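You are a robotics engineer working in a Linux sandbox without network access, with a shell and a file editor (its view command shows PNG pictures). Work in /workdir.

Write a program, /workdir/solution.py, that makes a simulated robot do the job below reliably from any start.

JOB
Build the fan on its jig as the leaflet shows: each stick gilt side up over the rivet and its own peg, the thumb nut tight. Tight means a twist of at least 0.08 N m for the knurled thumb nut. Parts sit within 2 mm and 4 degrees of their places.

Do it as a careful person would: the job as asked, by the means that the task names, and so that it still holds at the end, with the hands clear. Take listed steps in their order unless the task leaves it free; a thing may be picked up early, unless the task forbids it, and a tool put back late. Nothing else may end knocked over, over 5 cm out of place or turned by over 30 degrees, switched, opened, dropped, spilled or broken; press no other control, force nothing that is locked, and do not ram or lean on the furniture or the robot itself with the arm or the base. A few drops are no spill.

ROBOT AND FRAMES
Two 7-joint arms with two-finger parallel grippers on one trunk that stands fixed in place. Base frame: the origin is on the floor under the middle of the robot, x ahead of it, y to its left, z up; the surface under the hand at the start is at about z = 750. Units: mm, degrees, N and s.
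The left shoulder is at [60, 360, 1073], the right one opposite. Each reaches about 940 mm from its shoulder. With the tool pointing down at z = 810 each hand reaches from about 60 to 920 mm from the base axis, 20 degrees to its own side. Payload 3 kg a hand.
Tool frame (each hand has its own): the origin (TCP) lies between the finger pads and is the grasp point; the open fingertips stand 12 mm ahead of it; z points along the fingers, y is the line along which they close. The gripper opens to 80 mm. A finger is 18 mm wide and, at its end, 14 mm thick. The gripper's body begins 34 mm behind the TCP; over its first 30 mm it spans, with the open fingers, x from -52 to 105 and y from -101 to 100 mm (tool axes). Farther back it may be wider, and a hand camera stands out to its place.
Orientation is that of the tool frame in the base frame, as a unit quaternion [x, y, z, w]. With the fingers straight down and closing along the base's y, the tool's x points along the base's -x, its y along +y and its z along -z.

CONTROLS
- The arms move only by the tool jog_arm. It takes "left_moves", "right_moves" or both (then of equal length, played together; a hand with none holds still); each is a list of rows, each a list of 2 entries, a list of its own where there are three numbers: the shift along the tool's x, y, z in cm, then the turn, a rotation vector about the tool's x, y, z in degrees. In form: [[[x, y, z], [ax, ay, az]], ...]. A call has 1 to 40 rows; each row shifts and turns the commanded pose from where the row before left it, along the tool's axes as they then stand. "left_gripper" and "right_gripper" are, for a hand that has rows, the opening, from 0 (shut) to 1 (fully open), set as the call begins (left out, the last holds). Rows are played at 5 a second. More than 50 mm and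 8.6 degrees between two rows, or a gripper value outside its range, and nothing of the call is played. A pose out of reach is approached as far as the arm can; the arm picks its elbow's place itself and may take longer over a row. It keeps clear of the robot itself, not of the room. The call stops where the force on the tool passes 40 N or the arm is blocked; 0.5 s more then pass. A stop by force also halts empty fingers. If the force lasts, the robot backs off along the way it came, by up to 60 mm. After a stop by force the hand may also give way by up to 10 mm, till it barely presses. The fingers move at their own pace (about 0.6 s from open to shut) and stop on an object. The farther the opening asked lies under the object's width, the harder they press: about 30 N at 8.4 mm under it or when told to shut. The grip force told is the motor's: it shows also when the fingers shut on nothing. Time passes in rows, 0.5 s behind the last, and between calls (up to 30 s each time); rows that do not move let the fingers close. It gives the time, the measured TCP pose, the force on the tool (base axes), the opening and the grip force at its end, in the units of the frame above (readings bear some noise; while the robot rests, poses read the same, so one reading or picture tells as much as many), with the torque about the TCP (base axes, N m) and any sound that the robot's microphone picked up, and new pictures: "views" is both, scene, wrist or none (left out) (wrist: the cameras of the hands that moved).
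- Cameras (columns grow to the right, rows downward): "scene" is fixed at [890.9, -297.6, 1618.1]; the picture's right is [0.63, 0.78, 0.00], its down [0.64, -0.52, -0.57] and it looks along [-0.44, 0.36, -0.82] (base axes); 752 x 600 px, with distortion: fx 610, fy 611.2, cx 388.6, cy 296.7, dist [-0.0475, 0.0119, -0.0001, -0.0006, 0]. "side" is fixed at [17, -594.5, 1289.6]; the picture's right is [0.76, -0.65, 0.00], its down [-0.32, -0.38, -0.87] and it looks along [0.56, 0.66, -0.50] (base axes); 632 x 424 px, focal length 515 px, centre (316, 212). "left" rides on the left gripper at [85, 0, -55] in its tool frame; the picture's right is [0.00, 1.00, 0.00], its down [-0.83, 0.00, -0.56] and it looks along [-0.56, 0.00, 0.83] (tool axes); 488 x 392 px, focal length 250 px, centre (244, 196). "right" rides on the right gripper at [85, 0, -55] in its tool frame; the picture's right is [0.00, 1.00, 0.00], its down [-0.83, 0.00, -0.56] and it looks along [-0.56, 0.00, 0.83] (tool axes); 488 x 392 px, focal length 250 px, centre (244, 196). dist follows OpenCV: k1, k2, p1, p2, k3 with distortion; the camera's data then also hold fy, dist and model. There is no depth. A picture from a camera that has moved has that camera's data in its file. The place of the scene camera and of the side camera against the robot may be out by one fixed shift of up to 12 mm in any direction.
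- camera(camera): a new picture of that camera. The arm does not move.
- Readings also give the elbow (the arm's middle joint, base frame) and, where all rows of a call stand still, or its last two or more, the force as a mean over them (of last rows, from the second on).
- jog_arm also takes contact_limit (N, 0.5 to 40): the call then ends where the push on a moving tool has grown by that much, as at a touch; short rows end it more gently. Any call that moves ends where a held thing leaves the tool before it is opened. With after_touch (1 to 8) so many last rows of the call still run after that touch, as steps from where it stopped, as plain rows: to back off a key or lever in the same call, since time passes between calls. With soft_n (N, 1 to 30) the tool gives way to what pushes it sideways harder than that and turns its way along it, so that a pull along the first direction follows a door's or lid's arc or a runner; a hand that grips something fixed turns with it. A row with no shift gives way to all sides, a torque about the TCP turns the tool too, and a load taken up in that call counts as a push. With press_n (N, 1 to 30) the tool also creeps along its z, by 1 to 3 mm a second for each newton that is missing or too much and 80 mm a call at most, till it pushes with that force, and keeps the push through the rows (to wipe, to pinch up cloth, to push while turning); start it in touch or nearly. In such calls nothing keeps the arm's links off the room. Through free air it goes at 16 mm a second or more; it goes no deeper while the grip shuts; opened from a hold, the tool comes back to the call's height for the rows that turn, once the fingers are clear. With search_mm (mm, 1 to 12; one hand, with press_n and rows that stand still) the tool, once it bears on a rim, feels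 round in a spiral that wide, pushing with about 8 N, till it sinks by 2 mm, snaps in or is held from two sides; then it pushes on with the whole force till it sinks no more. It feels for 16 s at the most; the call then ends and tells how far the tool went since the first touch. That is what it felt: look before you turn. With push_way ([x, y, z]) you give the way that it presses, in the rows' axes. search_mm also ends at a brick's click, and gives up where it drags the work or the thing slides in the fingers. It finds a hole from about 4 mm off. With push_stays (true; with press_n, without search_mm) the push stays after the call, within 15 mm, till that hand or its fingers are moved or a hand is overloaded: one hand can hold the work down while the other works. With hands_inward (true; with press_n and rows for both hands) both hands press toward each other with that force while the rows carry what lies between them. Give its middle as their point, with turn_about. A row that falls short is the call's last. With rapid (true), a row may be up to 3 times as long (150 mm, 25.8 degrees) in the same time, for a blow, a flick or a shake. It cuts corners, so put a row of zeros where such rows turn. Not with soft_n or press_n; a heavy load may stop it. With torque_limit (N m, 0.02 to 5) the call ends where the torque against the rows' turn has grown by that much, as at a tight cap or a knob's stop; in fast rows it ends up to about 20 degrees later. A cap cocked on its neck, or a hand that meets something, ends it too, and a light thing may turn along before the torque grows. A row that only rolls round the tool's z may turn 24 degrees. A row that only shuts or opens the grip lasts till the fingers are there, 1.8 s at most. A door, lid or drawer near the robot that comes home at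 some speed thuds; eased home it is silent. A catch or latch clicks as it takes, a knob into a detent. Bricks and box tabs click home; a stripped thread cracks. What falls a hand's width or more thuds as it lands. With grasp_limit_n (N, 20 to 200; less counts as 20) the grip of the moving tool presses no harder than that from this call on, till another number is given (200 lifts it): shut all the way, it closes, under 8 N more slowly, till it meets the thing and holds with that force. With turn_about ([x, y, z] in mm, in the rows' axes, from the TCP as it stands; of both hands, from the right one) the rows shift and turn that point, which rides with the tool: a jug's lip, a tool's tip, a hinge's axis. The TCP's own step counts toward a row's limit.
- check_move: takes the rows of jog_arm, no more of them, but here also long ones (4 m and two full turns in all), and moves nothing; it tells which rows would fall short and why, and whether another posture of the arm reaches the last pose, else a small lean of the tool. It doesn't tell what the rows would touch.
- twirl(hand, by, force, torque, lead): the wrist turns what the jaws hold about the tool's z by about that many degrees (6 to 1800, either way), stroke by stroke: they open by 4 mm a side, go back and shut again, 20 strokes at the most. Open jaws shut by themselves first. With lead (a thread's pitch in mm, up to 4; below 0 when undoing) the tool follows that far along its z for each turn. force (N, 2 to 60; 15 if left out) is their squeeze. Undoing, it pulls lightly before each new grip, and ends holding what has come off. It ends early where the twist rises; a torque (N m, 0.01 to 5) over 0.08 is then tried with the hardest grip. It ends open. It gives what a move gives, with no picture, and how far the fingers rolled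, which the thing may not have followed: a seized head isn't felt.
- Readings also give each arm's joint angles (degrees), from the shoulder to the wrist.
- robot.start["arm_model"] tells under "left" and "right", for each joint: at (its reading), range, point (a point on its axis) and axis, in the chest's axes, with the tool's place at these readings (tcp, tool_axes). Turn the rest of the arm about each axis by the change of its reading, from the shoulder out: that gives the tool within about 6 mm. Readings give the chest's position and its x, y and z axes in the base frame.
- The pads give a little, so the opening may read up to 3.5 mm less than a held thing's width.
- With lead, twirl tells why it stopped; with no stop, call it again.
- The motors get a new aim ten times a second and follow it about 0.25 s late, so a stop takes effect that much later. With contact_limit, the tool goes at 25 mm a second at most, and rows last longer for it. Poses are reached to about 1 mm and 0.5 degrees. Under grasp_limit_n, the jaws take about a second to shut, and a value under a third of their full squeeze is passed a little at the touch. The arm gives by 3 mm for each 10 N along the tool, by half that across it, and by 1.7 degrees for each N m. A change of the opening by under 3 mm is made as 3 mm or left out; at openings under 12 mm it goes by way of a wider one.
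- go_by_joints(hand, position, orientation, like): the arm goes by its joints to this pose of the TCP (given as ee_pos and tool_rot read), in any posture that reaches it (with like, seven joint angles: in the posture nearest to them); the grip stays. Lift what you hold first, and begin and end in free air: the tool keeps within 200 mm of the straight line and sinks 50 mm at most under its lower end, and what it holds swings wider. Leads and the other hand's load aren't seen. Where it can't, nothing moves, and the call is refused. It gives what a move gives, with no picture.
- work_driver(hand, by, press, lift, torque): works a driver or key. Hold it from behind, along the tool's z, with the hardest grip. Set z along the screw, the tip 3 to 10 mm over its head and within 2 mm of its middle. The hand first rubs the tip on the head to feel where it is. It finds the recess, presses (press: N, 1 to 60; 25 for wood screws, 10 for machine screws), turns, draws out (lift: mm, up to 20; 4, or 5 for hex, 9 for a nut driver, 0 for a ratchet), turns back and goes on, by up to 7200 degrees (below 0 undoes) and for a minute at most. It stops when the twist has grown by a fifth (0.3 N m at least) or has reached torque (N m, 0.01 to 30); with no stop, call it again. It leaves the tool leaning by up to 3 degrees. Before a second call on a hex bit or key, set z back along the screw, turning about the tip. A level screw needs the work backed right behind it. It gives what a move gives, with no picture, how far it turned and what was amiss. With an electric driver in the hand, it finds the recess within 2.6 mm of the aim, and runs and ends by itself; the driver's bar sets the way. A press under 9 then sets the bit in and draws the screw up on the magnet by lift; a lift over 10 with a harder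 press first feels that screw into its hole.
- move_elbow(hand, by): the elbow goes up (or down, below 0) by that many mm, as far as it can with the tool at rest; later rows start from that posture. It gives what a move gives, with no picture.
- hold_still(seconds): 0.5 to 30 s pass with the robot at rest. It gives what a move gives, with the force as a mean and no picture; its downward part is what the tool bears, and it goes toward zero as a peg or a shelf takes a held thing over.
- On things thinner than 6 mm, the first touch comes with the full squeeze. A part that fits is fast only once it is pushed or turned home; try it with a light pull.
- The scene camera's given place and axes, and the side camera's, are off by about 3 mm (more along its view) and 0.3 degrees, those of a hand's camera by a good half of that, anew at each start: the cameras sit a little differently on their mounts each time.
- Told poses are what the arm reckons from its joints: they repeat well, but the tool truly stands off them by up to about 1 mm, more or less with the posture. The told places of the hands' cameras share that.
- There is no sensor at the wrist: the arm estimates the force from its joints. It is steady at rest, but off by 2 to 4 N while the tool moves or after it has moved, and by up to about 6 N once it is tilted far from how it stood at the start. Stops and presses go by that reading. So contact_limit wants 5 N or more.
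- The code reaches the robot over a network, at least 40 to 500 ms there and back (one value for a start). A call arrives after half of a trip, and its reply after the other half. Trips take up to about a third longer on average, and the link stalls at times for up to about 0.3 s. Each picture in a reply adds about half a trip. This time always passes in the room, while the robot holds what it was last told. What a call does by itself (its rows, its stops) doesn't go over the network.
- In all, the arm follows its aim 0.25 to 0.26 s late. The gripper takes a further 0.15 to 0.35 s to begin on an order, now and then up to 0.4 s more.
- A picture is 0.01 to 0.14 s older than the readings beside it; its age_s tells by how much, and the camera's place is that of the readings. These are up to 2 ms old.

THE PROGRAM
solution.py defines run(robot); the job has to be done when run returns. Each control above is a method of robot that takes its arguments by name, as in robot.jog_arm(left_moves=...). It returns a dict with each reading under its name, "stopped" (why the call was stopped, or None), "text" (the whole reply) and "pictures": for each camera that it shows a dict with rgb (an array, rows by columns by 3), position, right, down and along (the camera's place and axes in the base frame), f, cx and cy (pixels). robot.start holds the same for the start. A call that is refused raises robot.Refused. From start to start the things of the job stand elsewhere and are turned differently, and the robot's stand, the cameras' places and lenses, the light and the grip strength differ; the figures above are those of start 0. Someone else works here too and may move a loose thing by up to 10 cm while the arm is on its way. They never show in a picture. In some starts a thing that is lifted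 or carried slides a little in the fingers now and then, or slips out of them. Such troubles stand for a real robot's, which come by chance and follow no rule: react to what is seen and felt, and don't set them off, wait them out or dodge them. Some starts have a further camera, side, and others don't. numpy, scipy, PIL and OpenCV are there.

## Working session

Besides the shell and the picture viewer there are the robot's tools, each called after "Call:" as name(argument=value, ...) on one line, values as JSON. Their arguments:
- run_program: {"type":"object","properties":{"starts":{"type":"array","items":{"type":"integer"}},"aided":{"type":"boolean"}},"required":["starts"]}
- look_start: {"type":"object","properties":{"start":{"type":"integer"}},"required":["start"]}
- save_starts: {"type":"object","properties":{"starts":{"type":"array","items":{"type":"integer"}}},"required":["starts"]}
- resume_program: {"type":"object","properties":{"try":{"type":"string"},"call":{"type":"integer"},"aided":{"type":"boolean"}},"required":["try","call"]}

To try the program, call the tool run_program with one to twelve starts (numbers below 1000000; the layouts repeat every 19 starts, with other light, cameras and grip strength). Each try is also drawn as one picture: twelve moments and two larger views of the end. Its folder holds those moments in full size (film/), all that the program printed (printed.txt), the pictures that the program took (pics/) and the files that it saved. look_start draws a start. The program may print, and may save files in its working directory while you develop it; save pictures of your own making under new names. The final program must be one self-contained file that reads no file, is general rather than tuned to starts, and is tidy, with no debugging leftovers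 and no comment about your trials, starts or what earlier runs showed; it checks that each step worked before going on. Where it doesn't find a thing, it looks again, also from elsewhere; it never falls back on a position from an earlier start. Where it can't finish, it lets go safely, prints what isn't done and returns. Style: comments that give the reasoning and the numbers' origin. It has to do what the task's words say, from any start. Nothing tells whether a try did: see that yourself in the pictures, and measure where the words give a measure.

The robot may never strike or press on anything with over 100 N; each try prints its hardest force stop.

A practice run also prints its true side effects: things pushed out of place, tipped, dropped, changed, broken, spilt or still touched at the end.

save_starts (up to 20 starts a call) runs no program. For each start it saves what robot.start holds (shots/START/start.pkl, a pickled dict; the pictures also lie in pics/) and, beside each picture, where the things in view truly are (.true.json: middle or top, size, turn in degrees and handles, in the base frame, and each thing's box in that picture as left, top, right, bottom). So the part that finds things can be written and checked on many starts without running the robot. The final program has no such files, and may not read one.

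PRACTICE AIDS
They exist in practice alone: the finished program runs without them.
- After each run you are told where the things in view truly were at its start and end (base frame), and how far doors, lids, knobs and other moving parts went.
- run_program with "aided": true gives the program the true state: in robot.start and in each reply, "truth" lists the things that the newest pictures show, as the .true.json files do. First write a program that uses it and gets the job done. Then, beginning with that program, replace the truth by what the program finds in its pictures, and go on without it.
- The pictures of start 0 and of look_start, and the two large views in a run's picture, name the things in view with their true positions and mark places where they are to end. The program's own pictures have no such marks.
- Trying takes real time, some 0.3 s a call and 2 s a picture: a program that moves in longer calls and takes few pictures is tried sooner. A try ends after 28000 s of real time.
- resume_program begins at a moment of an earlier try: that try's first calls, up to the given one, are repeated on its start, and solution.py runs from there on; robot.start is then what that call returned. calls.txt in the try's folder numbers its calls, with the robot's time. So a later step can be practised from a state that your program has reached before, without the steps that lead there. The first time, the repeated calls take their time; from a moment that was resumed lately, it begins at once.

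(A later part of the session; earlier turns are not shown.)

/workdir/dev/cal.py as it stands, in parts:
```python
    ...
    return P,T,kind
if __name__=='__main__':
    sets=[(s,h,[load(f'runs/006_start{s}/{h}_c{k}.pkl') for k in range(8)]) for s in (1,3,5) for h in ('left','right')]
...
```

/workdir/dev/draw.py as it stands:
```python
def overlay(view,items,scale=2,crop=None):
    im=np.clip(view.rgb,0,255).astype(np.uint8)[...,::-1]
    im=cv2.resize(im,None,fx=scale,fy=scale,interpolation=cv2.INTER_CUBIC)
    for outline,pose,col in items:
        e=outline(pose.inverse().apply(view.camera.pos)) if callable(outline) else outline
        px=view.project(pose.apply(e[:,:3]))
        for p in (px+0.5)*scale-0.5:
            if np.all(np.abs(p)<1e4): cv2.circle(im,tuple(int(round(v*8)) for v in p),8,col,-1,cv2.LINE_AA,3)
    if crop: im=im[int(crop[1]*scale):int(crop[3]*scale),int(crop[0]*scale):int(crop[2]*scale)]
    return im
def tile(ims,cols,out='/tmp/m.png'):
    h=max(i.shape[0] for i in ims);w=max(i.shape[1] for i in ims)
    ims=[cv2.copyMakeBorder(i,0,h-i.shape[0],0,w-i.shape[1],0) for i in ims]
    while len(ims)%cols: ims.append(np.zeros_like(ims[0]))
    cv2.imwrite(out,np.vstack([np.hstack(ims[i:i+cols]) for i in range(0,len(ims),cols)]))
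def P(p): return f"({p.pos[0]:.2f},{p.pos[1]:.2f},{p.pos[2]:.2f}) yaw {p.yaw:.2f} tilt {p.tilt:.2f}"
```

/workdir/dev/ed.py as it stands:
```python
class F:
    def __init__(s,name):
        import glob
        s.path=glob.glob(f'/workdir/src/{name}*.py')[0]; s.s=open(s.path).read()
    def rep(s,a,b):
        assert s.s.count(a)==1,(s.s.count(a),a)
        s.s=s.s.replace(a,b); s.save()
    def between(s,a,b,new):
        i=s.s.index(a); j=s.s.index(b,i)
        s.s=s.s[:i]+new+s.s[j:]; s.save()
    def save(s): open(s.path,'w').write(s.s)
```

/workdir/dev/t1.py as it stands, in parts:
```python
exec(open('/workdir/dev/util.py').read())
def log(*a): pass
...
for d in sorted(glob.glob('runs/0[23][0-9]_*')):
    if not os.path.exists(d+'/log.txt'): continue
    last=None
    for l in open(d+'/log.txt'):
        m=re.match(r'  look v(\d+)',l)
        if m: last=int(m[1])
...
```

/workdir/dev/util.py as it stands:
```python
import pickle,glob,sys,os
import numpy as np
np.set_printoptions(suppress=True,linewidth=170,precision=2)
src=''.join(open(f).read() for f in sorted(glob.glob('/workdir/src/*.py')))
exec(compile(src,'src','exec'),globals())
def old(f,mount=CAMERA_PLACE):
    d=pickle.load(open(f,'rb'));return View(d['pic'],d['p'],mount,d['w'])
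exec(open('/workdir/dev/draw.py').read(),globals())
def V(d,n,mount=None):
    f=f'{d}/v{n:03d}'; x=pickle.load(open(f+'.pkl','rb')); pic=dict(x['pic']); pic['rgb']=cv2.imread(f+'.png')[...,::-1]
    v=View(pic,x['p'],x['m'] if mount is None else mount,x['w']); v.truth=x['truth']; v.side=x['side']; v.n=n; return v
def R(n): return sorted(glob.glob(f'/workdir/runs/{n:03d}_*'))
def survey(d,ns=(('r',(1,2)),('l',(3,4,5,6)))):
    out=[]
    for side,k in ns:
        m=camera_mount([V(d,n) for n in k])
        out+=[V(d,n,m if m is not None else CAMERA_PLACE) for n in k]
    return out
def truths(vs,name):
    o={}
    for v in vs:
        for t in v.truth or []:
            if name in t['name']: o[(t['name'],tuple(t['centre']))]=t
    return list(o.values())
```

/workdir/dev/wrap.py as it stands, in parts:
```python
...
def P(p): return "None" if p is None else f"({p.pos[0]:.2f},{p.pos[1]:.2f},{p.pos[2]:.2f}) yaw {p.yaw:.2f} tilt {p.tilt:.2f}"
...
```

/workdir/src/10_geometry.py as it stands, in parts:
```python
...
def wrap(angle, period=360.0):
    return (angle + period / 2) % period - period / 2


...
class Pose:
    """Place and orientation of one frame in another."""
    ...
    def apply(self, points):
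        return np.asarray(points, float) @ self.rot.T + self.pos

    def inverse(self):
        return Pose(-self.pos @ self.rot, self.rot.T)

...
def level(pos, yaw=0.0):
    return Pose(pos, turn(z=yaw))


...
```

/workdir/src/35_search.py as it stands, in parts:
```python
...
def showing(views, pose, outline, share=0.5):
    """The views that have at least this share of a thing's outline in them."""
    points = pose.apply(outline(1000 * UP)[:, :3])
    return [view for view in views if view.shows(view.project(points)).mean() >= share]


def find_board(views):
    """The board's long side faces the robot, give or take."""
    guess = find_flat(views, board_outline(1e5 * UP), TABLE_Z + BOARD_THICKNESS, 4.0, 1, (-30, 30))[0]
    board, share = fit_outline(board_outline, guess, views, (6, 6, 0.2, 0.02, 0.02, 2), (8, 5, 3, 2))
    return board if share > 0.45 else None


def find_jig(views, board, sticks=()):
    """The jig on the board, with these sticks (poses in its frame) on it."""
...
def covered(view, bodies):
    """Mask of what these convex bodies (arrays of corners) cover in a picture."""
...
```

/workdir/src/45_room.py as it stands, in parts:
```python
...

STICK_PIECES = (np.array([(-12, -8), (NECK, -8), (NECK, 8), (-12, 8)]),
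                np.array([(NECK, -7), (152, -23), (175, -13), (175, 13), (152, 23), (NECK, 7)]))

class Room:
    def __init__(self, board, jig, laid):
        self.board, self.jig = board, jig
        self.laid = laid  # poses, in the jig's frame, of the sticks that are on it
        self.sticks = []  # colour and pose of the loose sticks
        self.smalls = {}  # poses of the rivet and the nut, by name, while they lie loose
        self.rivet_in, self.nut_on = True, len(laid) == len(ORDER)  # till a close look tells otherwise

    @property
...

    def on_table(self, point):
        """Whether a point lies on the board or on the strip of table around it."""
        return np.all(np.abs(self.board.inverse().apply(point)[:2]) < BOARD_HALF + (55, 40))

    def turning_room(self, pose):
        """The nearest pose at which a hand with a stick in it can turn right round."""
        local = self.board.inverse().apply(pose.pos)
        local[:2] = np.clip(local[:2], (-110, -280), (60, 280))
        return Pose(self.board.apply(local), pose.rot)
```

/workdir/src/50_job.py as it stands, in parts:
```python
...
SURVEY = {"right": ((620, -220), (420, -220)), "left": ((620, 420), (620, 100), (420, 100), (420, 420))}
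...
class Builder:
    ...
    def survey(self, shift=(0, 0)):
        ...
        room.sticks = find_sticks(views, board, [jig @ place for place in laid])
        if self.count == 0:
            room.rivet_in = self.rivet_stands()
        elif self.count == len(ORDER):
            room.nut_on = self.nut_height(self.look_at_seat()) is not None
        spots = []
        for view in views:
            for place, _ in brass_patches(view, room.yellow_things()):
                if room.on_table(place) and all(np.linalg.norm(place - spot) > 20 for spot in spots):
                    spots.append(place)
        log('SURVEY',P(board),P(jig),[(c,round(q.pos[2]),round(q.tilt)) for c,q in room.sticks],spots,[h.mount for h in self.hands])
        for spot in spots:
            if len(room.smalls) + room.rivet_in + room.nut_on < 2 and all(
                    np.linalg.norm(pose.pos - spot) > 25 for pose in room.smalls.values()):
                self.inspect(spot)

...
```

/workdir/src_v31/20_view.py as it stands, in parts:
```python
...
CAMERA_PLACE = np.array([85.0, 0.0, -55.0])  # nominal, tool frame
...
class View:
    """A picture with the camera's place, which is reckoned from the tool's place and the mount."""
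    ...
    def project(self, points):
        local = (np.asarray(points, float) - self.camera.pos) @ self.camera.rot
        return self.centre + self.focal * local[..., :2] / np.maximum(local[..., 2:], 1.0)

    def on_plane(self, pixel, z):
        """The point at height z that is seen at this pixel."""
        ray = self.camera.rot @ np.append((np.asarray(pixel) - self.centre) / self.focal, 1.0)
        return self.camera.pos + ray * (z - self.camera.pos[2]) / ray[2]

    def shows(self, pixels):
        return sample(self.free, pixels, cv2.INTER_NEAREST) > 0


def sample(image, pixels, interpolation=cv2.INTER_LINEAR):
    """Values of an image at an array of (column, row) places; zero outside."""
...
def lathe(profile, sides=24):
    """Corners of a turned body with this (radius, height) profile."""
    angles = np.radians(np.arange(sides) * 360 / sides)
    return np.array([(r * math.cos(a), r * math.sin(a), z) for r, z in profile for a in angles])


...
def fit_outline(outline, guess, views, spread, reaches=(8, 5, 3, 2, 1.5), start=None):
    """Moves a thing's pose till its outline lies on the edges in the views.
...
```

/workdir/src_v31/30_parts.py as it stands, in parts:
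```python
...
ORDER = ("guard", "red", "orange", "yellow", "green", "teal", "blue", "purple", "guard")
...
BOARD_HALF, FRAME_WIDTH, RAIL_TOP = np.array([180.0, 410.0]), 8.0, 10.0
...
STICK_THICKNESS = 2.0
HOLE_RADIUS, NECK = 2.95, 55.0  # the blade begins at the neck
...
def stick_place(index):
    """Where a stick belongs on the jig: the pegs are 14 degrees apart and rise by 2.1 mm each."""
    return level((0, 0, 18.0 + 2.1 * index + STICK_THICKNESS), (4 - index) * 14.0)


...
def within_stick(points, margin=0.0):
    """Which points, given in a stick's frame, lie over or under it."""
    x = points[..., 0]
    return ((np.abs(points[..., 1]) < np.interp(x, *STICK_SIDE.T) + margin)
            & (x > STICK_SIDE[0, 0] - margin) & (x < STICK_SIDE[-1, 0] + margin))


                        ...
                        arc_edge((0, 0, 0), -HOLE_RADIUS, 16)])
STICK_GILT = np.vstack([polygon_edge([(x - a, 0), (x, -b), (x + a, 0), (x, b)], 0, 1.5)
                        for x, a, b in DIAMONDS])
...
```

```bash
cd /workdir && cp -r src src_v35 && cat > /tmp/e.py <<'E'
exec(open('/workdir/dev/ed.py').read())
f=F('30')
f.between('# Tint of each blade','# Board: origin','''# Tint (see View.tint) of each blade, and of the other things that could be taken for one.
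TINTS = {"guard": (0.19, -0.09), "red": (0.72, 0.03), "orange": (0.54, -0.52), "yellow": (0.1, -0.9),
         "green": (-0.6, -0.5), "teal": (-0.85, 0.11), "blue": (-0.28, 0.6), "purple": (0.28, 0.72),
         "shank": (0.3, -0.33), "rail": (0.13, -0.24), "gilt": (0.01, -0.24)}

''')
f=F('35')
f.between('BLADE_POINTS =','def covered(','''def coloured(view, name):
    """Mask of the pixels that have this one of the TINTS. Gloss changes their strength more than their hue."""
    tint = np.log(view.tint[..., 0] + 1j * view.tint[..., 1] + 1e-6)
    misses = {other: np.hypot(tint.real - np.log(np.hypot(*value)),
                              2 * wrap(tint.imag - math.atan2(value[1], value[0]), 2 * math.pi))
              for other, value in TINTS.items()}
    return (misses[name] <= np.minimum(np.min(list(misses.values()), axis=0), 0.65)) & (view.free > 0)


BLADE_MIDDLE = np.array([128.0, 0, 0])
BLADE_POINTS = np.array([(x, y, 0) for x in range(60, 175, 8) for y in np.arange(-21, 22, 6)
                         if within_stick(np.array([x, y]), -0.5) and (x > 120 or abs(y) > 5)]) - BLADE_MIDDLE


def match_blade(views, maps, floor):
    """The poses at which a blade covers most of its colour, and least else, in all the views.

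    `maps` hold +1 for that colour, -1 for others and 0 for what can't be told. The search starts from
    random poses on the colour's pixels; the better half is kept and varied, ever more finely.
    """
    def merits(states):
        rots = Rotation.from_euler("ZYX", states[:, 3:], degrees=True).as_matrix()
        points = states[:, None, :3] + BLADE_POINTS @ rots.transpose(0, 2, 1)
        total = -np.abs(states[:, 4:]).sum(axis=1) / 2000
        for view, image in zip(views, maps):
            sight = view.camera.pos - states[:, :3]
            depth = -sight @ view.camera.rot[:, 2]
            size = np.abs(np.sum(rots[:, :, 2] * sight, axis=1)) * 330 ** 2 / np.maximum(depth, 50) ** 3
            total += size * sample(image, view.project(points)).mean(axis=1)
        return np.where((floor - 15 < states[:, 2]) & (states[:, 2] < floor + 70), total, -np.inf)

    chance, seeds = np.random.default_rng(0), []
    for view, image in zip(views, maps):
        pixels = np.argwhere(image > 0.8)[:, ::-1]
        seeds += [view.on_plane(pixel, floor + chance.uniform(0, 45)) for pixel in pixels[::8]]
    if not seeds:
        return []
    states = np.column_stack([chance.choice(seeds, 6000), chance.normal(0, (1000, 12, 30), (6000, 3))])
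    for count, scale in zip((160, 80, 40, 20, 10, 6, 6, 6), 0.7 ** np.arange(8)):
        states = states[np.argsort(-merits(states))[:count]]
        varied = states + scale * chance.normal(0, (6, 6, 6, 12, 8, 20), (2400 // count, count, 6))
        varied[0] = states
        states = varied[merits(varied.reshape(-1, 6)).reshape(-1, count).argmax(axis=0), np.arange(count)]
    states[:, 5] = wrap(states[:, 5], 180)
    return [Pose(state[:3], Rotation.from_euler("ZYX", state[3:], degrees=True).as_matrix()) @ Pose(-BLADE_MIDDLE)
            for state in states[np.argsort(-merits(states))]]


def fit_loose_stick(guesses, views):
    """A stick mostly lies level, which is more than pictures can tell; a fallen one may lean on something."""
    flat = level(guesses[0].apply(BLADE_MIDDLE), guesses[0].yaw) @ Pose(-BLADE_MIDDLE)
    flat, share = fit_outline(stick_outline, flat, views, (4, 4, 3, 1, 0.3, 2))
    fits = [(flat, share, 0.03)]
    for guess in [] if share > 0.95 else [flat, *guesses]:
        fits.append((*fit_outline(stick_outline, guess, views, (4, 4, 6, 15, 5, 3)), 0))
    return max(fits, key=lambda fit: fit[1] + fit[2])[:2]


def share_of(name, points, views):
    """The share of these points, as far as they are in view, that has one of the TINTS."""
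    hits = [sample(coloured(view, name).astype(np.uint8), pixels, cv2.INTER_NEAREST)[view.shows(pixels)]
            for view in views for pixels in [view.project(points)]]
    return np.mean(np.concatenate([*hits, [0]]))


def find_sticks(views, board, laid):
    """Colour and pose of each loose stick that lies open to view; `laid` are those on the jig."""
    sticks = list(zip(ORDER, laid))
    for colour in ORDER[len(laid):]:
        twins = [pose.apply(lathe(((1, 0),), 1) + np.pad(piece, ((0, 0), (0, 1))) * (1.04, 1.3, 0))
                 for name, pose in sticks if name == colour for piece in STICK_PIECES]
        maps = [cv2.blur((2.0 * coloured(view, colour) - 1) * view.free * (1 - covered(view, twins)), (3, 3))
                for view in views]
        guesses = match_blade(views, maps, board.pos[2])
        if guesses:
            seen = showing(views, guesses[0], stick_outline, 0.4)
            stick, share = fit_loose_stick(guesses[:3], seen)
            filled = share_of(colour, stick.apply(BLADE_POINTS + BLADE_MIDDLE), seen)
            log('  stick',colour,P(guesses[0]),'->',P(stick),round(share,2),round(filled,2),len(seen))
            if share > 0.45 and filled > 0.45:
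                sticks.append((colour, stick))
    return sticks[len(laid):]


''')
E
python3 /tmp/e.py
cat > dev/t2.py <<'E'
exec(open('/workdir/dev/util.py').read())
import re,time
def surveys(d):
    """numbers of the six views before each SURVEY line, count laid"""
    looks=[];out=[];laid=0
    for l in open(d+'/log.txt'):
        m=re.match(r'    [lr] t=\S+ \[\s*\S+\s+\S+\s+(\S+)\s*\]',l)
        if m: z=float(m[1].rstrip(']'))
        m=re.match(r'  look v(\d+)',l)
        if m and z>980: looks.append(int(m[1]))
        m=re.match(r'LAID (\d).* ([\d.]+)$',l)
        if m and float(m[2])>0.7: laid=int(m[1])+1
        if l.startswith('SURVEY'): out.append((looks[-6:],laid))
    return out
def load(d,ns):
    vs=[V(d,n) for n in ns]
    if np.allclose(vs[0].camera.pos,vs[0].tool.apply(CAMERA_PLACE)):
        vs=survey(d,(('r',ns[:2]),('l',ns[2:])))
    return vs
def check(d,ns,laid,verbose=False):
    global LOG
    LOG=[]
    vs=load(d,ns); t0=time.time()
    board=find_board(vs); places=[stick_place(i) for i in range(laid)]
    jig=find_jig(vs,board,places)
    st=find_sticks(vs,board,[jig@p for p in places]); dt=time.time()-t0
    bad=[]
    for c,p in st:
        mid=p.apply((81.5,0,-1)); ts=truths(vs,c)
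        if not ts: continue
        t=min(ts,key=lambda t:np.linalg.norm(np.array(t['centre'])-mid))
        e=mid-t['centre']
        if verbose or np.abs(e).max()>3 or abs(wrap(p.yaw-t['yaw']))>2 or abs(p.tilt-t['tilt'])>4 or t['tilt']>3: bad.append(f"{c} err {e} yaw {p.yaw:.0f}/{t['yaw']} tilt {p.tilt:.0f}/{t['tilt']} "+' '.join(str(l[-3:]) for l in LOG if l[1]==c))
    miss=list((collections.Counter(ORDER[laid:])-collections.Counter(c for c,_ in st)).elements())
    print(d[-12:],ns[0],laid,f'{dt:.0f}s','min',[min([l[k] for l in LOG] or [0]) for k in (-3,-2)],'MISS' if miss else '',miss or '',[l for l in LOG if l[1] in miss] or '',*['\n      '+b for b in bad],flush=True)
    return vs,st
LOG=[]
def log(*a): LOG.append([float(x) if isinstance(x,np.floating) else x for x in a])
if __name__=='__main__':
    for pat in sys.argv[1:]:
        for d in sorted(glob.glob('/workdir/runs/'+pat)):
            if os.path.exists(d+'/log.txt'):
                for ns,laid in surveys(d):
                    if len(ns)==6:
                        try: check(d,ns,laid)
                        except Exception as e: print(d,ns,'EXC',repr(e))
E
timeout 550 python3 dev/t2.py '035_start54'
```

```text
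/035_start54 1 0 8s min [0.94, 0.92]   
/035_start54 13 0 9s min [0.94, 0.88]   
/035_start54 29 0 9s min [0.96, 0.75]    
      guard err [-0.27 -0.09  0.81] yaw -46/-46.0 tilt 29/28 [0.96, 0.88, 2] [0.97, 0.75, 4]
/035_start54 44 1 9s min [0.99, 0.76]    
      guard err [-0.25 -0.08  0.68] yaw -46/-46.0 tilt 29/28 [0.99, 0.76, 4]
/035_start54 53 1 8s min [0.97, 0.67]    
      guard err [-0.28 -0.16  0.69] yaw -46/-46.0 tilt 30/28 [0.97, 0.67, 4]
/035_start54 63 1 8s min [0.98, 0.71]    
      guard err [-0.29  0.12  0.73] yaw -46/-46.0 tilt 28/28 [0.98, 0.71, 4]
/035_start54 72 1 8s min [0.99, 0.74]    
      guard err [-0.16  0.11  1.01] yaw -46/-46.0 tilt 29/28 [0.99, 0.74, 4]
/035_start54 82 1 8s min [0.94, 0.79]    
      yellow err [ 2.9  -1.13 10.45] yaw -91/-90.0 tilt 4/0 [0.94, 0.98, 1] 
      guard err [-0.17  0.07  0.84] yaw -46/-46.0 tilt 28/28 [0.99, 0.79, 3]
/035_start54 95 2 8s min [0.89, 0.8]    
      guard err [-0.19  0.05  0.65] yaw -45/-45.0 tilt 28/28 [0.98, 0.8, 4]
/035_start54 106 2 7s min [0.9, 0.75]    
      guard err [-0.05  0.39  0.29] yaw -45/-45.0 tilt 29/28 [0.99, 0.75, 2]
/035_start54 116 3 6s min [0.55, 0.85]    
      guard err [-45.76 523.56  50.96] yaw -91/-45.0 tilt 44/28 [0.55, 0.85, 1]
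/035_start54 128 3 7s min [0.88, 0.57]    
      yellow err [-1.   -0.67 -1.38] yaw 104/104.0 tilt 11/13 [0.88, 1.0, 4] 
      guard err [-0.13 -0.07  1.02] yaw -44/-44.0 tilt 27/25 [0.95, 0.57, 3]
/035_start54 140 3 7s min [0.94, 0.75]    
      yellow err [-1.13 -0.85 -1.41] yaw 104/104.0 tilt 16/13 [0.94, 0.99, 4] 
      guard err [-0.4  -0.04  0.77] yaw -44/-44.0 tilt 23/25 [0.96, 0.75, 4]
/035_start54 149 3 7s min [0.86, 0.7]    
      yellow err [-0.6  -0.25 -0.37] yaw 104/104.0 tilt 14/13 [0.86, 0.99, 4] 
      guard err [-0.46  0.01  0.68] yaw -44/-44.0 tilt 25/25 [0.94, 0.7, 4]
/035_start54 160 3 7s min [0.92, 0.9]    
      yellow err [-1.59 -1.13 -0.36] yaw 104/104.0 tilt 7/4 [0.92, 0.99, 4] 
      guard err [-0.61 -0.36  0.54] yaw -42/-42.0 tilt 15/17 [0.97, 0.9, 3]
/035_start54 169 3 7s min [0.91, 0.9]    
      yellow err [-1.14  0.44  0.59] yaw 104/104.0 tilt 5/4 [0.91, 0.99, 4] 
      guard err [-0.73 -0.15  0.43] yaw -42/-42.0 tilt 15/17 [0.95, 0.9, 4]
/035_start54 179 3 8s min [0.9, 0.68]    
      yellow err [-1.54 -0.29 -0.97] yaw 104/104.0 tilt 3/4 [0.9, 0.99, 4] 
      guard err [-0.6 -0.3  0.3] yaw -42/-42.0 tilt 16/17 [0.94, 0.68, 4]
/035_start54 189 4 6s min [0.97, 0.86]    
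      green err [-1.21 -1.59 -0.53] yaw -37/-37.0 tilt 12/10 [0.99, 0.99, 3] 
      guard err [-0.78 -0.06  0.26] yaw -42/-42.0 tilt 14/17 [0.97, 0.86, 4]
/035_start54 202 5 4s min [0.5, 0.75]    
      teal err [-0.26  0.53  1.15] yaw 83/83.0 tilt 31/29 [0.99, 0.94, 2] 
      guard err [-46.23 527.3   10.58] yaw -99/-42.0 tilt 0/17 [0.5, 0.75, 1]
/035_start54 214 5 5s min [0.54, 0.49]    
      teal err [-0.53  0.15  0.52] yaw 83/83.0 tilt 31/29 [0.91, 0.97, 4] 
      guard err [  2.87   2.57 -11.2 ] yaw 146/-42.0 tilt 22/17 [0.54, 0.49, 4]
/035_start54 223 5 5s min [0.55, 0.88]    
      teal err [-0.26  0.46  1.37] yaw 83/83.0 tilt 31/29 [0.99, 0.96, 4] 
      guard err [-46.04 423.14  12.33] yaw 93/-42.0 tilt 19/17 [0.55, 0.88, 1]
/035_start54 234 5 5s min [0.56, 0.73]    
      teal err [-0.41 -0.49  0.12] yaw 81/81.0 tilt 27/25 [0.99, 0.98, 4] 
      guard err [-0.78 -0.52 -2.18] yaw 138/-43.0 tilt 89/17 [0.56, 0.73, 4]
/035_start54 246 5 4s min [0.57, 0.77]    
      guard err [-42.73 468.83  16.93] yaw 94/-42.0 tilt 26/17 [0.57, 0.77, 1]
/035_start54 259 6 4s min [0.62, 0.69]    
      guard err [-48.26 530.14   3.45] yaw -99/-42.0 tilt 0/17 [0.62, 0.69, 1]
/035_start54 269 6 4s min [0.6, 0.79]    
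      guard err [ 7.21  3.97 -6.41] yaw 147/-41.0 tilt 59/9 [0.6, 0.79, 4]
/035_start54 279 6 4s min [0.54, 0.77]    
      guard err [-41.43 411.1   34.51] yaw 97/-41.0 tilt 0/9 [0.54, 0.77, 1]
/035_start54 292 7 3s min [0.56, 0.69]    
      purple err [-0.31 -1.08 -1.05] yaw 51/51.0 tilt 50/51 [0.96, 0.97, 4] 
      guard err [-47.54 521.37  12.17] yaw -99/-41.0 tilt 0/9 [0.56, 0.69, 1]
/035_start54 300 7 4s min [0.57, 0.75]    
      purple err [-0.69 -1.06 -1.55] yaw 51/51.0 tilt 50/51 [0.95, 0.96, 3] 
      guard err [ 1.52  1.71 -2.49] yaw 142/-41.0 tilt 78/9 [0.57, 0.75, 4]
/035_start54 308 7 3s min [0.59, 0.87]    
      purple err [-0.46 -0.98 -1.06] yaw 51/51.0 tilt 50/51 [0.97, 0.97, 4] 
      guard err [-41.57 409.14  38.15] yaw 96/-41.0 tilt 0/9 [0.59, 0.87, 1]
/035_start54 316 7 4s min [0.56, 0.52]    
      purple err [-0.49 -1.05 -1.25] yaw 51/51.0 tilt 51/51 [0.95, 0.96, 4] 
      guard err [-24.62  15.75  -1.85] yaw -32/-41.0 tilt 80/9 [0.56, 0.52, 4]
/035_start54 324 7 3s min [0.54, 0.7]    
      purple err [-0.51 -1.22 -1.37] yaw 51/51.0 tilt 51/51 [0.97, 0.97, 4] 
      guard err [-41.46 470.35  32.85] yaw 97/-41.0 tilt 11/9 [0.54, 0.7, 1]
/035_start54 332 7 3s min [0.72, 0.9]    
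      purple err [-0.44 -1.11 -1.19] yaw 51/51.0 tilt 51/51 [0.96, 0.97, 4] 
      guard err [-200.09  376.15   50.78] yaw 8/-41.0 tilt 14/9 [0.72, 0.9, 1]
/035_start54 340 7 3s min [0.65, 0.57]    
      purple err [-0.38 -1.33 -1.24] yaw 51/51.0 tilt 51/51 [0.96, 0.94, 3] 
      guard err [-1.68  3.23  5.55] yaw -35/-41.0 tilt 58/9 [0.65, 0.57, 4]
```

```bash
cd /workdir && cat > /tmp/e.py <<'E'
exec(open('/workdir/dev/ed.py').read())
f=F('35')
f.between('BLADE_MIDDLE =','def covered(','''def share_of(name, points, views):
    """The share of these points, as far as they are in view, that has one of the TINTS."""
    hits = [sample(coloured(view, name).astype(np.uint8), pixels, cv2.INTER_NEAREST)[view.shows(pixels)]
            for view in views for pixels in [view.project(points)]]
    return np.mean(np.concatenate([*hits, [0]]))


def on_table(board, points):
    """Which points lie over the board or the strip of table around it."""
    return np.all(np.abs(board.inverse().apply(points)[..., :2]) < BOARD_HALF + (55, 40), axis=-1)


def match_shape(points, views, maps, board):
    """The poses, best first, at which a flat shape covers most of its colour and least else in all views.

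    `maps` hold +1 for that colour, -1 for others and 0 for what can't be told. The search starts from
    random poses on the colour's pixels; the better half is kept and varied, ever more finely.
    """
    def rotations(states):
        return Rotation.from_euler("ZYX", states[:, 3:], degrees=True).as_matrix()

    def merits(states):
        rots, total = rotations(states), -np.abs(states[:, 4:]).sum(axis=1) / 2000
        places = states[:, None, :3] + (points - middle) @ rots.transpose(0, 2, 1)
        for view, image in zip(views, maps):
            sight = view.camera.pos - states[:, :3]
            depth = np.maximum(-sight @ view.camera.rot[:, 2], 50)
            size = np.abs(np.sum(rots[:, :, 2] * sight, axis=1)) * 330 ** 2 / depth ** 3  # 1 in a survey
            total += size * sample(image, view.project(places)).mean(axis=1)
        possible = on_table(board, states[:, :3]) & (np.abs(states[:, 2] - board.pos[2] - 25) < 40)
        return np.where(possible, total, -np.inf)

    middle, chance = points.mean(axis=0), np.random.default_rng(0)
    seeds = [view.on_plane(pixel, board.pos[2] + chance.uniform(0, 45))
             for view, image in zip(views, maps) for pixel in np.argwhere(image > 0.8)[::8, ::-1]]
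    seeds = [seed for seed in seeds if on_table(board, seed)]
    if not seeds:
        return []
    states = np.column_stack([chance.choice(seeds, 6000), chance.normal(0, (1000, 12, 30), (6000, 3))])
    for count, scale in zip((160, 80, 40, 20, 10, 6, 4, 3), 0.7 ** np.arange(8)):
        states = states[np.argsort(-merits(states))[:count]]
        varied = states + scale * chance.normal(0, (6, 6, 6, 12, 8, 20), (2400 // count, count, 6))
        varied[0] = states
        states = varied[merits(varied.reshape(-1, 6)).reshape(-1, count).argmax(axis=0), np.arange(count)]
    states = states[np.argsort(-merits(states))]
    states[:, 5] = wrap(states[:, 5], 180)  # the shape is the same on both faces
    return [Pose(state[:3], rot) @ Pose(-middle) for state, rot in zip(states, rotations(states))]


def find_stick(colour, views, board, others, expected=None):
    """The pose of a stick of this colour, however it lies, or None.

    `others` are the colours and poses of sticks that are known, and that may lie on it.
    """
    def under(view, colours):
        return covered(view, [pose.apply(body) for name, pose in others if name in colours
                              for body in STICK_BODIES]).astype(float)

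    points = STICK_POINTS[(STICK_POINTS[:, 0] > NECK) | (colour == "guard")]  # a guard is of one wood
    maps = [cv2.blur(np.where(coloured(view, colour), 1 - under(view, [colour]), under(view, ORDER) - 1)
                     * view.free, (3, 3)) for view in views]
    guesses = match_shape(points, views, maps, board)
    if not guesses:
        return None
    seen = showing(views, guesses[0], stick_outline, 0.4)
    if seen and not expected:
        middle = seen[0].on_plane(seen[0].project(guesses[0].apply(points.mean(axis=0))),
                                  board.pos[2] + RAIL_TOP + STICK_THICKNESS)
        expected = level(middle, guesses[0].yaw) @ Pose(-points.mean(axis=0))
    # A stick mostly lies level, on the rails, which is more than one picture can tell.
    stick, share = fit_outline(stick_outline, expected or guesses[0], seen, (4, 4, 1.5, 1, 0.3, 2))
    bonus = 0.03
    for guess in [stick, *guesses] if share < 0.97 else []:
        free = fit_outline(stick_outline, guess, seen, (4, 4, 6, 15, 5, 3))
        if free[1] > share + bonus:
            (stick, share), bonus = free, 0.0
    filled = share_of(colour, stick.apply(points), seen)
    log('  stick',colour,P(guesses[0]),'->',P(stick),round(share,2),round(filled,2),len(seen))
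    return stick if share > 0.5 and filled > 0.45 else None


def find_sticks(views, board, laid):
    """Colour and pose of each loose stick that is to be seen; `laid` are those on the jig."""
    sticks = list(zip(ORDER, laid))
    for colour in sorted(ORDER[len(laid):], key="guard".__eq__):  # brown is the hardest to tell
        stick = find_stick(colour, views, board, sticks)
        if stick:
            sticks.append((colour, stick))
    return sticks[len(laid):]


''')
f=F('30')
f.rep('''STICK_GILT = np.vstack''','''STICK_POINTS = np.array([(x, y, 0) for x in range(-4, 175, 8) for y in range(-21, 22, 6)  # clear of the gilt
                         if within_stick(np.array([x, y]), -0.5) and (abs(y) > 5 or not 64 < x < 120)], float)
STICK_PIECES = (np.array([(-12, -8), (NECK, -8), (NECK, 8), (-12, 8)]),
                np.array([(NECK, -7), (152, -23), (175, -13), (175, 13), (152, 23), (NECK, 7)]))
STICK_BODIES = [np.column_stack([piece * (1.02, 1.2), np.zeros(len(piece))]) for piece in STICK_PIECES]
STICK_GILT = np.vstack''')
f=F('45')
f.between('STICK_PIECES = (','class Room','')
f.between('    def on_table(','    def turning_room','')
f=F('50')
f.s=f.s.replace('room.on_table(place)','on_table(room.board, place)'); f.save()
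E
python3 /tmp/e.py; timeout 570 python3 dev/t2.py '035_start54' | grep -v "^      \(purple\|teal\|yellow\|green\).*[34]\] *$" | cut -c1-170
```

```text
/035_start54 1 0 7s min [0.95, 0.93]   
/035_start54 13 0 8s min [0.95, 0.89]   
/035_start54 29 0 8s min [0.96, 0.8]    
      guard err [-0.27 -0.09  0.79] yaw -46/-46.0 tilt 29/28 [0.96, 0.91, 2] [0.97, 0.8, 4]
/035_start54 44 1 8s min [0.98, 0.81]    
      guard err [-0.25 -0.08  0.68] yaw -46/-46.0 tilt 29/28 [0.98, 0.81, 4]
/035_start54 53 1 7s min [0.97, 0.76]    
      guard err [-0.28 -0.16  0.69] yaw -46/-46.0 tilt 30/28 [0.97, 0.76, 4]
/035_start54 63 1 7s min [0.98, 0.72]    
      guard err [-0.29  0.12  0.73] yaw -46/-46.0 tilt 28/28 [0.98, 0.72, 4]
/035_start54 72 1 8s min [0.99, 0.75]    
      guard err [-0.16  0.11  1.01] yaw -46/-46.0 tilt 29/28 [0.99, 0.75, 4]
/035_start54 82 1 7s min [0.99, 0.82]    
      guard err [-0.17  0.07  0.84] yaw -46/-46.0 tilt 28/28 [0.99, 0.82, 3]
/035_start54 95 2 7s min [0.89, 0.83]    
      guard err [-0.19  0.05  0.65] yaw -45/-45.0 tilt 28/28 [0.98, 0.83, 4]
/035_start54 106 2 7s min [0.9, 0.79]    
      guard err [-0.07  0.36  0.5 ] yaw -45/-45.0 tilt 29/28 [0.98, 0.79, 4]
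/035_start54 116 3 6s min [0.98, 0.79]    
      guard err [0.02 0.25 0.91] yaw -45/-45.0 tilt 28/28 [0.98, 0.79, 4]
/035_start54 128 3 7s min [0.88, 0.72]    
      guard err [-0.21 -0.03  0.77] yaw -44/-44.0 tilt 26/25 [0.95, 0.72, 4]
/035_start54 140 3 6s min [0.93, 0.77]    
      guard err [-0.4  -0.03  0.78] yaw -44/-44.0 tilt 23/25 [0.96, 0.77, 4]
/035_start54 149 3 7s min [0.86, 0.77]    
      guard err [-0.46  0.01  0.69] yaw -44/-44.0 tilt 25/25 [0.94, 0.77, 4]
/035_start54 160 3 6s min [0.91, 0.92]    
      guard err [-0.61 -0.35  0.54] yaw -42/-42.0 tilt 15/17 [0.97, 0.92, 3]
/035_start54 169 3 7s min [0.92, 0.9]    
      guard err [-0.73 -0.15  0.43] yaw -42/-42.0 tilt 15/17 [0.95, 0.9, 4]
/035_start54 179 3 7s min [0.9, 0.77]    
      guard err [-0.6 -0.3  0.3] yaw -42/-42.0 tilt 16/17 [0.94, 0.77, 4]
/035_start54 189 4 6s min [0.97, 0.88]    
      guard err [-0.78 -0.06  0.26] yaw -42/-42.0 tilt 14/17 [0.97, 0.88, 4]
/035_start54 202 5 5s min [0.9, 0.61]    
      teal err [-0.26  0.53  1.15] yaw 83/83.0 tilt 31/29 [0.99, 0.94, 2] 
      guard err [-0.68  0.5   0.  ] yaw -42/-42.0 tilt 13/17 [0.9, 0.61, 4]
/035_start54 214 5 5s min [0.9, 0.54]    
      guard err [-0.54  0.35  0.05] yaw -42/-42.0 tilt 14/17 [0.9, 0.54, 4]
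/035_start54 223 5 5s min [0.87, 0.52]    
      guard err [-0.51  0.38  0.38] yaw -42/-42.0 tilt 15/17 [0.87, 0.52, 4]
/035_start54 234 5 5s min [0.9, 0.57]    
      guard err [-0.13  0.1   0.12] yaw -43/-43.0 tilt 16/17 [0.9, 0.57, 4]
/035_start54 246 5 4s min [0.91, 0.56]    
      guard err [0.27 0.39 0.5 ] yaw -42/-42.0 tilt 14/17 [0.91, 0.56, 3]
/035_start54 259 6 4s min [0.9, 0.66]    
      guard err [-0.59  0.17  0.95] yaw -42/-42.0 tilt 13/17 [0.9, 0.66, 4]
/035_start54 269 6 4s min [0.91, 0.63]    
      guard err [0.01 0.28 0.94] yaw -41/-41.0 tilt 7/9 [0.91, 0.63, 4]
/035_start54 279 6 4s min [0.91, 0.55]    
      guard err [-0.28  0.34  0.56] yaw -41/-41.0 tilt 7/9 [0.91, 0.55, 4]
/035_start54 292 7 4s min [0.92, 0.66]    
      guard err [-0.21 -0.49  0.81] yaw -42/-41.0 tilt 7/9 [0.92, 0.66, 4]
/035_start54 300 7 3s min [0.91, 0.63]    
      guard err [-0.42 -0.62  0.53] yaw -41/-41.0 tilt 7/9 [0.91, 0.63, 4]
/035_start54 308 7 4s min [0.9, 0.53]    
      guard err [-0.27 -0.53  0.84] yaw -41/-41.0 tilt 7/9 [0.9, 0.53, 4]
/035_start54 316 7 4s min [0.91, 0.56]    
      guard err [-0.18 -0.53  0.59] yaw -41/-41.0 tilt 8/9 [0.91, 0.56, 4]
/035_start54 324 7 3s min [0.87, 0.57]    
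      guard err [-0.06 -0.54  1.13] yaw -41/-41.0 tilt 7/9 [0.87, 0.57, 3]
/035_start54 332 7 4s min [0.87, 0.53]    
      guard err [-0.18 -0.63  0.69] yaw -42/-41.0 tilt 7/9 [0.87, 0.53, 4]
/035_start54 340 7 3s min [0.92, 0.7]    
      guard err [-0.23 -0.55  0.98] yaw -41/-41.0 tilt 8/9 [0.92, 0.7, 4]
```

```bash
cd /workdir && cp -r src /tmp/src_t && sed -i 's#/workdir/src/\*.py#'"'"'+os.environ.get("SRC","/workdir/src")+'"'"'/*.py#' dev/util.py && head -5 dev/util.py && (SRC=/tmp/src_t nohup python3 dev/t2.py '01[0-9]_*' '02[0-9]_*' '03[0-4]_*' '035_start45' > /tmp/t2.out 2>&1 &) ; sleep 100; cat /tmp/t2.out | cut -c1-200
```

```text
import pickle,glob,sys,os
import numpy as np
np.set_printoptions(suppress=True,linewidth=170,precision=2)
src=''.join(open(f).read() for f in sorted(glob.glob(''+os.environ.get("SRC","/workdir/src")+'/*.py')))
exec(compile(src,'src','exec'),globals())
/020_start39 1 0 8s min [0.94, 0.88]   
/020_start46 1 0 9s min [0.69, 0.53]    
      orange err [ 2.16 -0.6  -6.38] yaw 89/90.0 tilt 49/0 [0.69, 0.53, 3]
/020_start50 1 0 8s min [0.93, 0.94]   
/020_start55 1 0 8s min [0.97, 0.81]    
      guard err [-0.3  -0.65  1.47] yaw 90/90.0 tilt 5/0 [0.97, 0.99, 2] [0.97, 0.81, 3]
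/021_start41 1 0 8s min [0.92, 0.89]   
/022_start41 1 0 8s min [0.92, 0.89]   
/022_start42 1 0 9s min [0.88, 0.85]   
s/026_start3 1 0 8s min [0.91, 0.8]   
/026_start41 1 0 8s min [0.91, 0.87]   
/030_start41 1 0 8s min [0.91, 0.88]   
/030_start41 29 4 6s min [0.94, 0.97]   
/030_start41 36 4 5s min [0.95, 0.97]   
```

```bash
cd /workdir && cat > dev/t3.py <<'E'
sys_argv=__import__('sys').argv
exec(open('/workdir/dev/t2.py').read().split("if __name__")[0])
d='runs/'+sys_argv[1]; k=int(sys_argv[2]); ns,laid=surveys(d)[k]; vs=load(d,ns)
pal={"guard":(40,70,120),"red":(0,0,255),"orange":(0,140,255),"yellow":(0,255,255),"green":(0,200,0),"teal":(200,200,0),"blue":(255,0,0),"purple":(200,0,160),"shank":(140,170,220),"rail":(90,90,90),"gilt":(255,255,255)}
ims=[]
for v in [vs[i] for i in map(int,sys_argv[3:])]:
    im=np.zeros(v.rgb.shape,np.uint8)
    for n,c in pal.items(): im[coloured(v,n)]=c
    ims+=[overlay(v,[],1.5),cv2.resize(im,None,fx=1.5,fy=1.5,interpolation=cv2.INTER_NEAREST)]
tile(ims,2)
E
python3 dev/t3.py 020_start46 0 2 5
```

```text
(no output)
```

View /tmp/m.png

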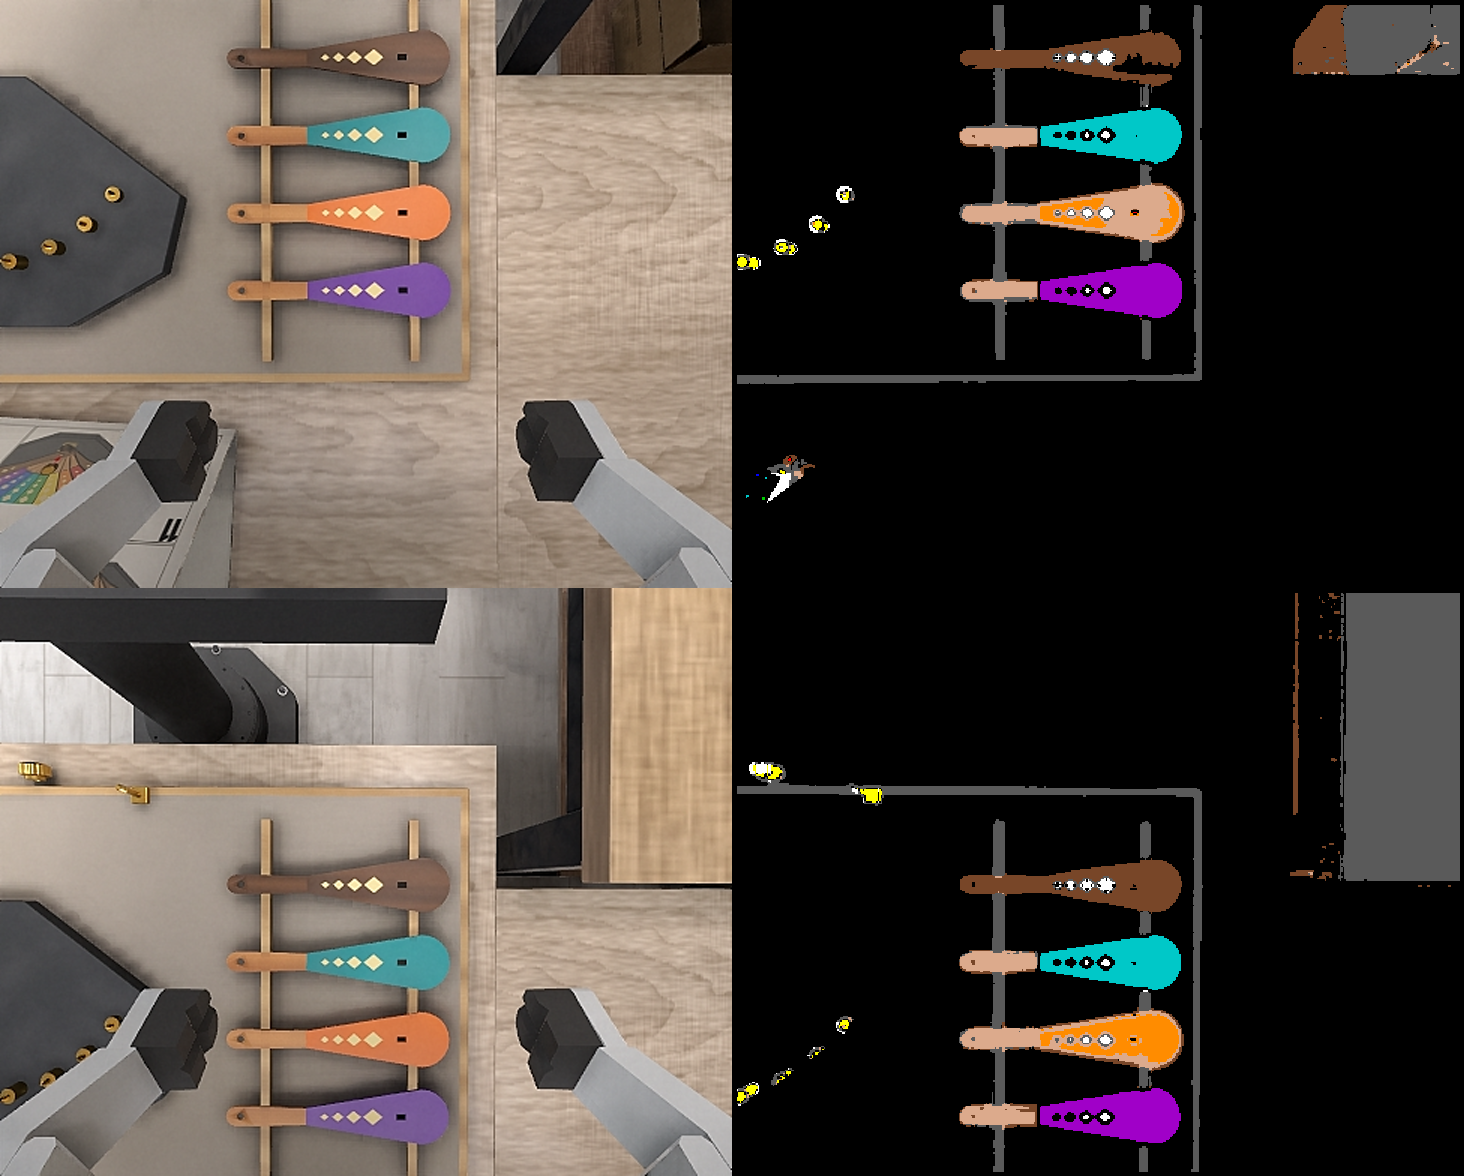

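```bash
cd /workdir && pkill -f t2.py; cat > /tmp/e.py <<'E'
exec(open('/workdir/dev/ed.py').read())
f=F('30')
f.between('# Tint (see View.tint) of each blade','# Board: origin','''# Tint (see View.tint) of each blade, and of the things that could be taken for one. The wood of the
# shanks passes for orange; a guard is brown all over.
TINTS = {"guard": (0.19, -0.09), "red": (0.72, 0.03), "orange": (0.42, -0.41), "yellow": (0.1, -0.9),
         "green": (-0.6, -0.5), "teal": (-0.85, 0.11), "blue": (-0.28, 0.6), "purple": (0.28, 0.72),
         "rail": (0.13, -0.24), "gilt": (0.01, -0.24)}
WOODS = ("orange", "guard")

''')
f=F('35')
f.between('''    def under(view, colours):''','''    guesses = match_shape''','''    pieces = [(tint, pose.apply(body)) for name, pose in others
              for tint, body in zip((name if name in WOODS else "orange", name), STICK_BODIES)]
    alike, cover = [body for tint, body in pieces if tint == colour], [body for _, body in pieces]
    maps = [cv2.blur(np.where(coloured(view, colour), 1.0 - covered(view, alike), covered(view, cover) - 1.0)
                     * view.free, (3, 3)) for view in views]
    points = STICK_POINTS[(STICK_POINTS[:, 0] > NECK) | (colour in WOODS)]
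''')
f.rep('''key="guard".__eq__):  # brown is the hardest to tell''','''key=WOODS.__contains__):  # the vivid ones first''')
f.rep("share > 0.5 and filled > 0.45","share > 0.6 and filled > 0.35")
E
python3 /tmp/e.py; rm -rf /tmp/src_t; cp -r src /tmp/src_t; (SRC=/tmp/src_t nohup python3 dev/t2.py '0[0-2][0-9]_*' '03[0-4]_*' '035_start45' > /tmp/t2.out 2>&1 &) ; sleep 5; grep -n "stick_colour\|BLADE_POINTS\|fit_loose_stick\|hang" src/*.py
```

```text
src/20_view.py:65:# the direction in which the background lies, and how the picture's red changes that way
src/20_view.py:66:# (+1 rises, -1 falls, 0: any change of colour will do).
src/20_view.py:68:def edge_points(places, along, outward, change):
src/20_view.py:71:                            np.broadcast_to(outward, places.shape), np.full(len(places), change)])
src/20_view.py:74:def line_edge(a, b, step, change=0, trim=1.0, outward=None):
src/20_view.py:81:    return edge_points(a + offsets[:, None] * along, along, outward, change)
src/20_view.py:84:def polygon_edge(corners, z, step, change=0, trim=1.0):
src/20_view.py:85:    return np.vstack([line_edge((*a, z), (*b, z), step, change, trim)
src/20_view.py:89:def arc_edge(centre, radius, count, change=0, start=0.0, end=360.0):
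src/20_view.py:94:                       np.sign(radius) * radial, change)
src/20_view.py:167:def find_edges(image, pixels, normals, change, reach):
src/20_view.py:178:    strength = np.where(change[:, None] == 0, np.linalg.norm(slope, axis=2),
src/20_view.py:179:                        change[:, None] * slope[..., 0])
src/35_search.py:28:        # Grain and the wood's figure change the light by under 4 % a cell.
src/35_search.py:88:    """Mask of the pixels that have this one of the TINTS. Gloss changes their strength more than their hue."""
src/40_hand.py:106:                change, here = here.inverse() @ there, there
src/40_hand.py:107:                rows.append(row(change.pos, rotation_vector(change.rot)))
src/40_hand.py:129:            change = self.pose.inverse() @ goal
src/40_hand.py:130:            spin = rotation_vector(change.rot)
src/40_hand.py:132:            miss = change.apply(point) - turn(*spin) @ point
src/50_job.py:19:# Pitch and roll that take a stick past that ledge: at 13 degrees the 2 mm wall of its hole overhangs by
src/50_job.py:77:    def route(self, hand, goal, hang=FINGERTIP):
src/50_job.py:80:        `hang` is how far the load hangs under the TCP. It is carried low, so that a fall is short.
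src/50_job.py:82:        height = self.room.felt + SEAT_FLOOR + RIVET_LENGTH + 10 + hang
src/50_job.py:88:    def travel(self, hand, goal, hang=FINGERTIP, above=0.0, then=(), **options):
src/50_job.py:91:        route = self.route(hand, goal, hang)
src/50_job.py:107:    def choose(self, tools, merits, hands=None, hang=FINGERTIP):
src/50_job.py:124:                    if hand.winding(self.route(hand, tools[index], hang)) is not None:
src/50_job.py:380:        how far under the camera it hangs, which one picture cannot.
src/50_job.py:480:        seen, share = fit_loose_stick(stick, [view])
src/50_job.py:482:        if share < 0.65 or stick_colour(seen, [view])[0] != colour:
```

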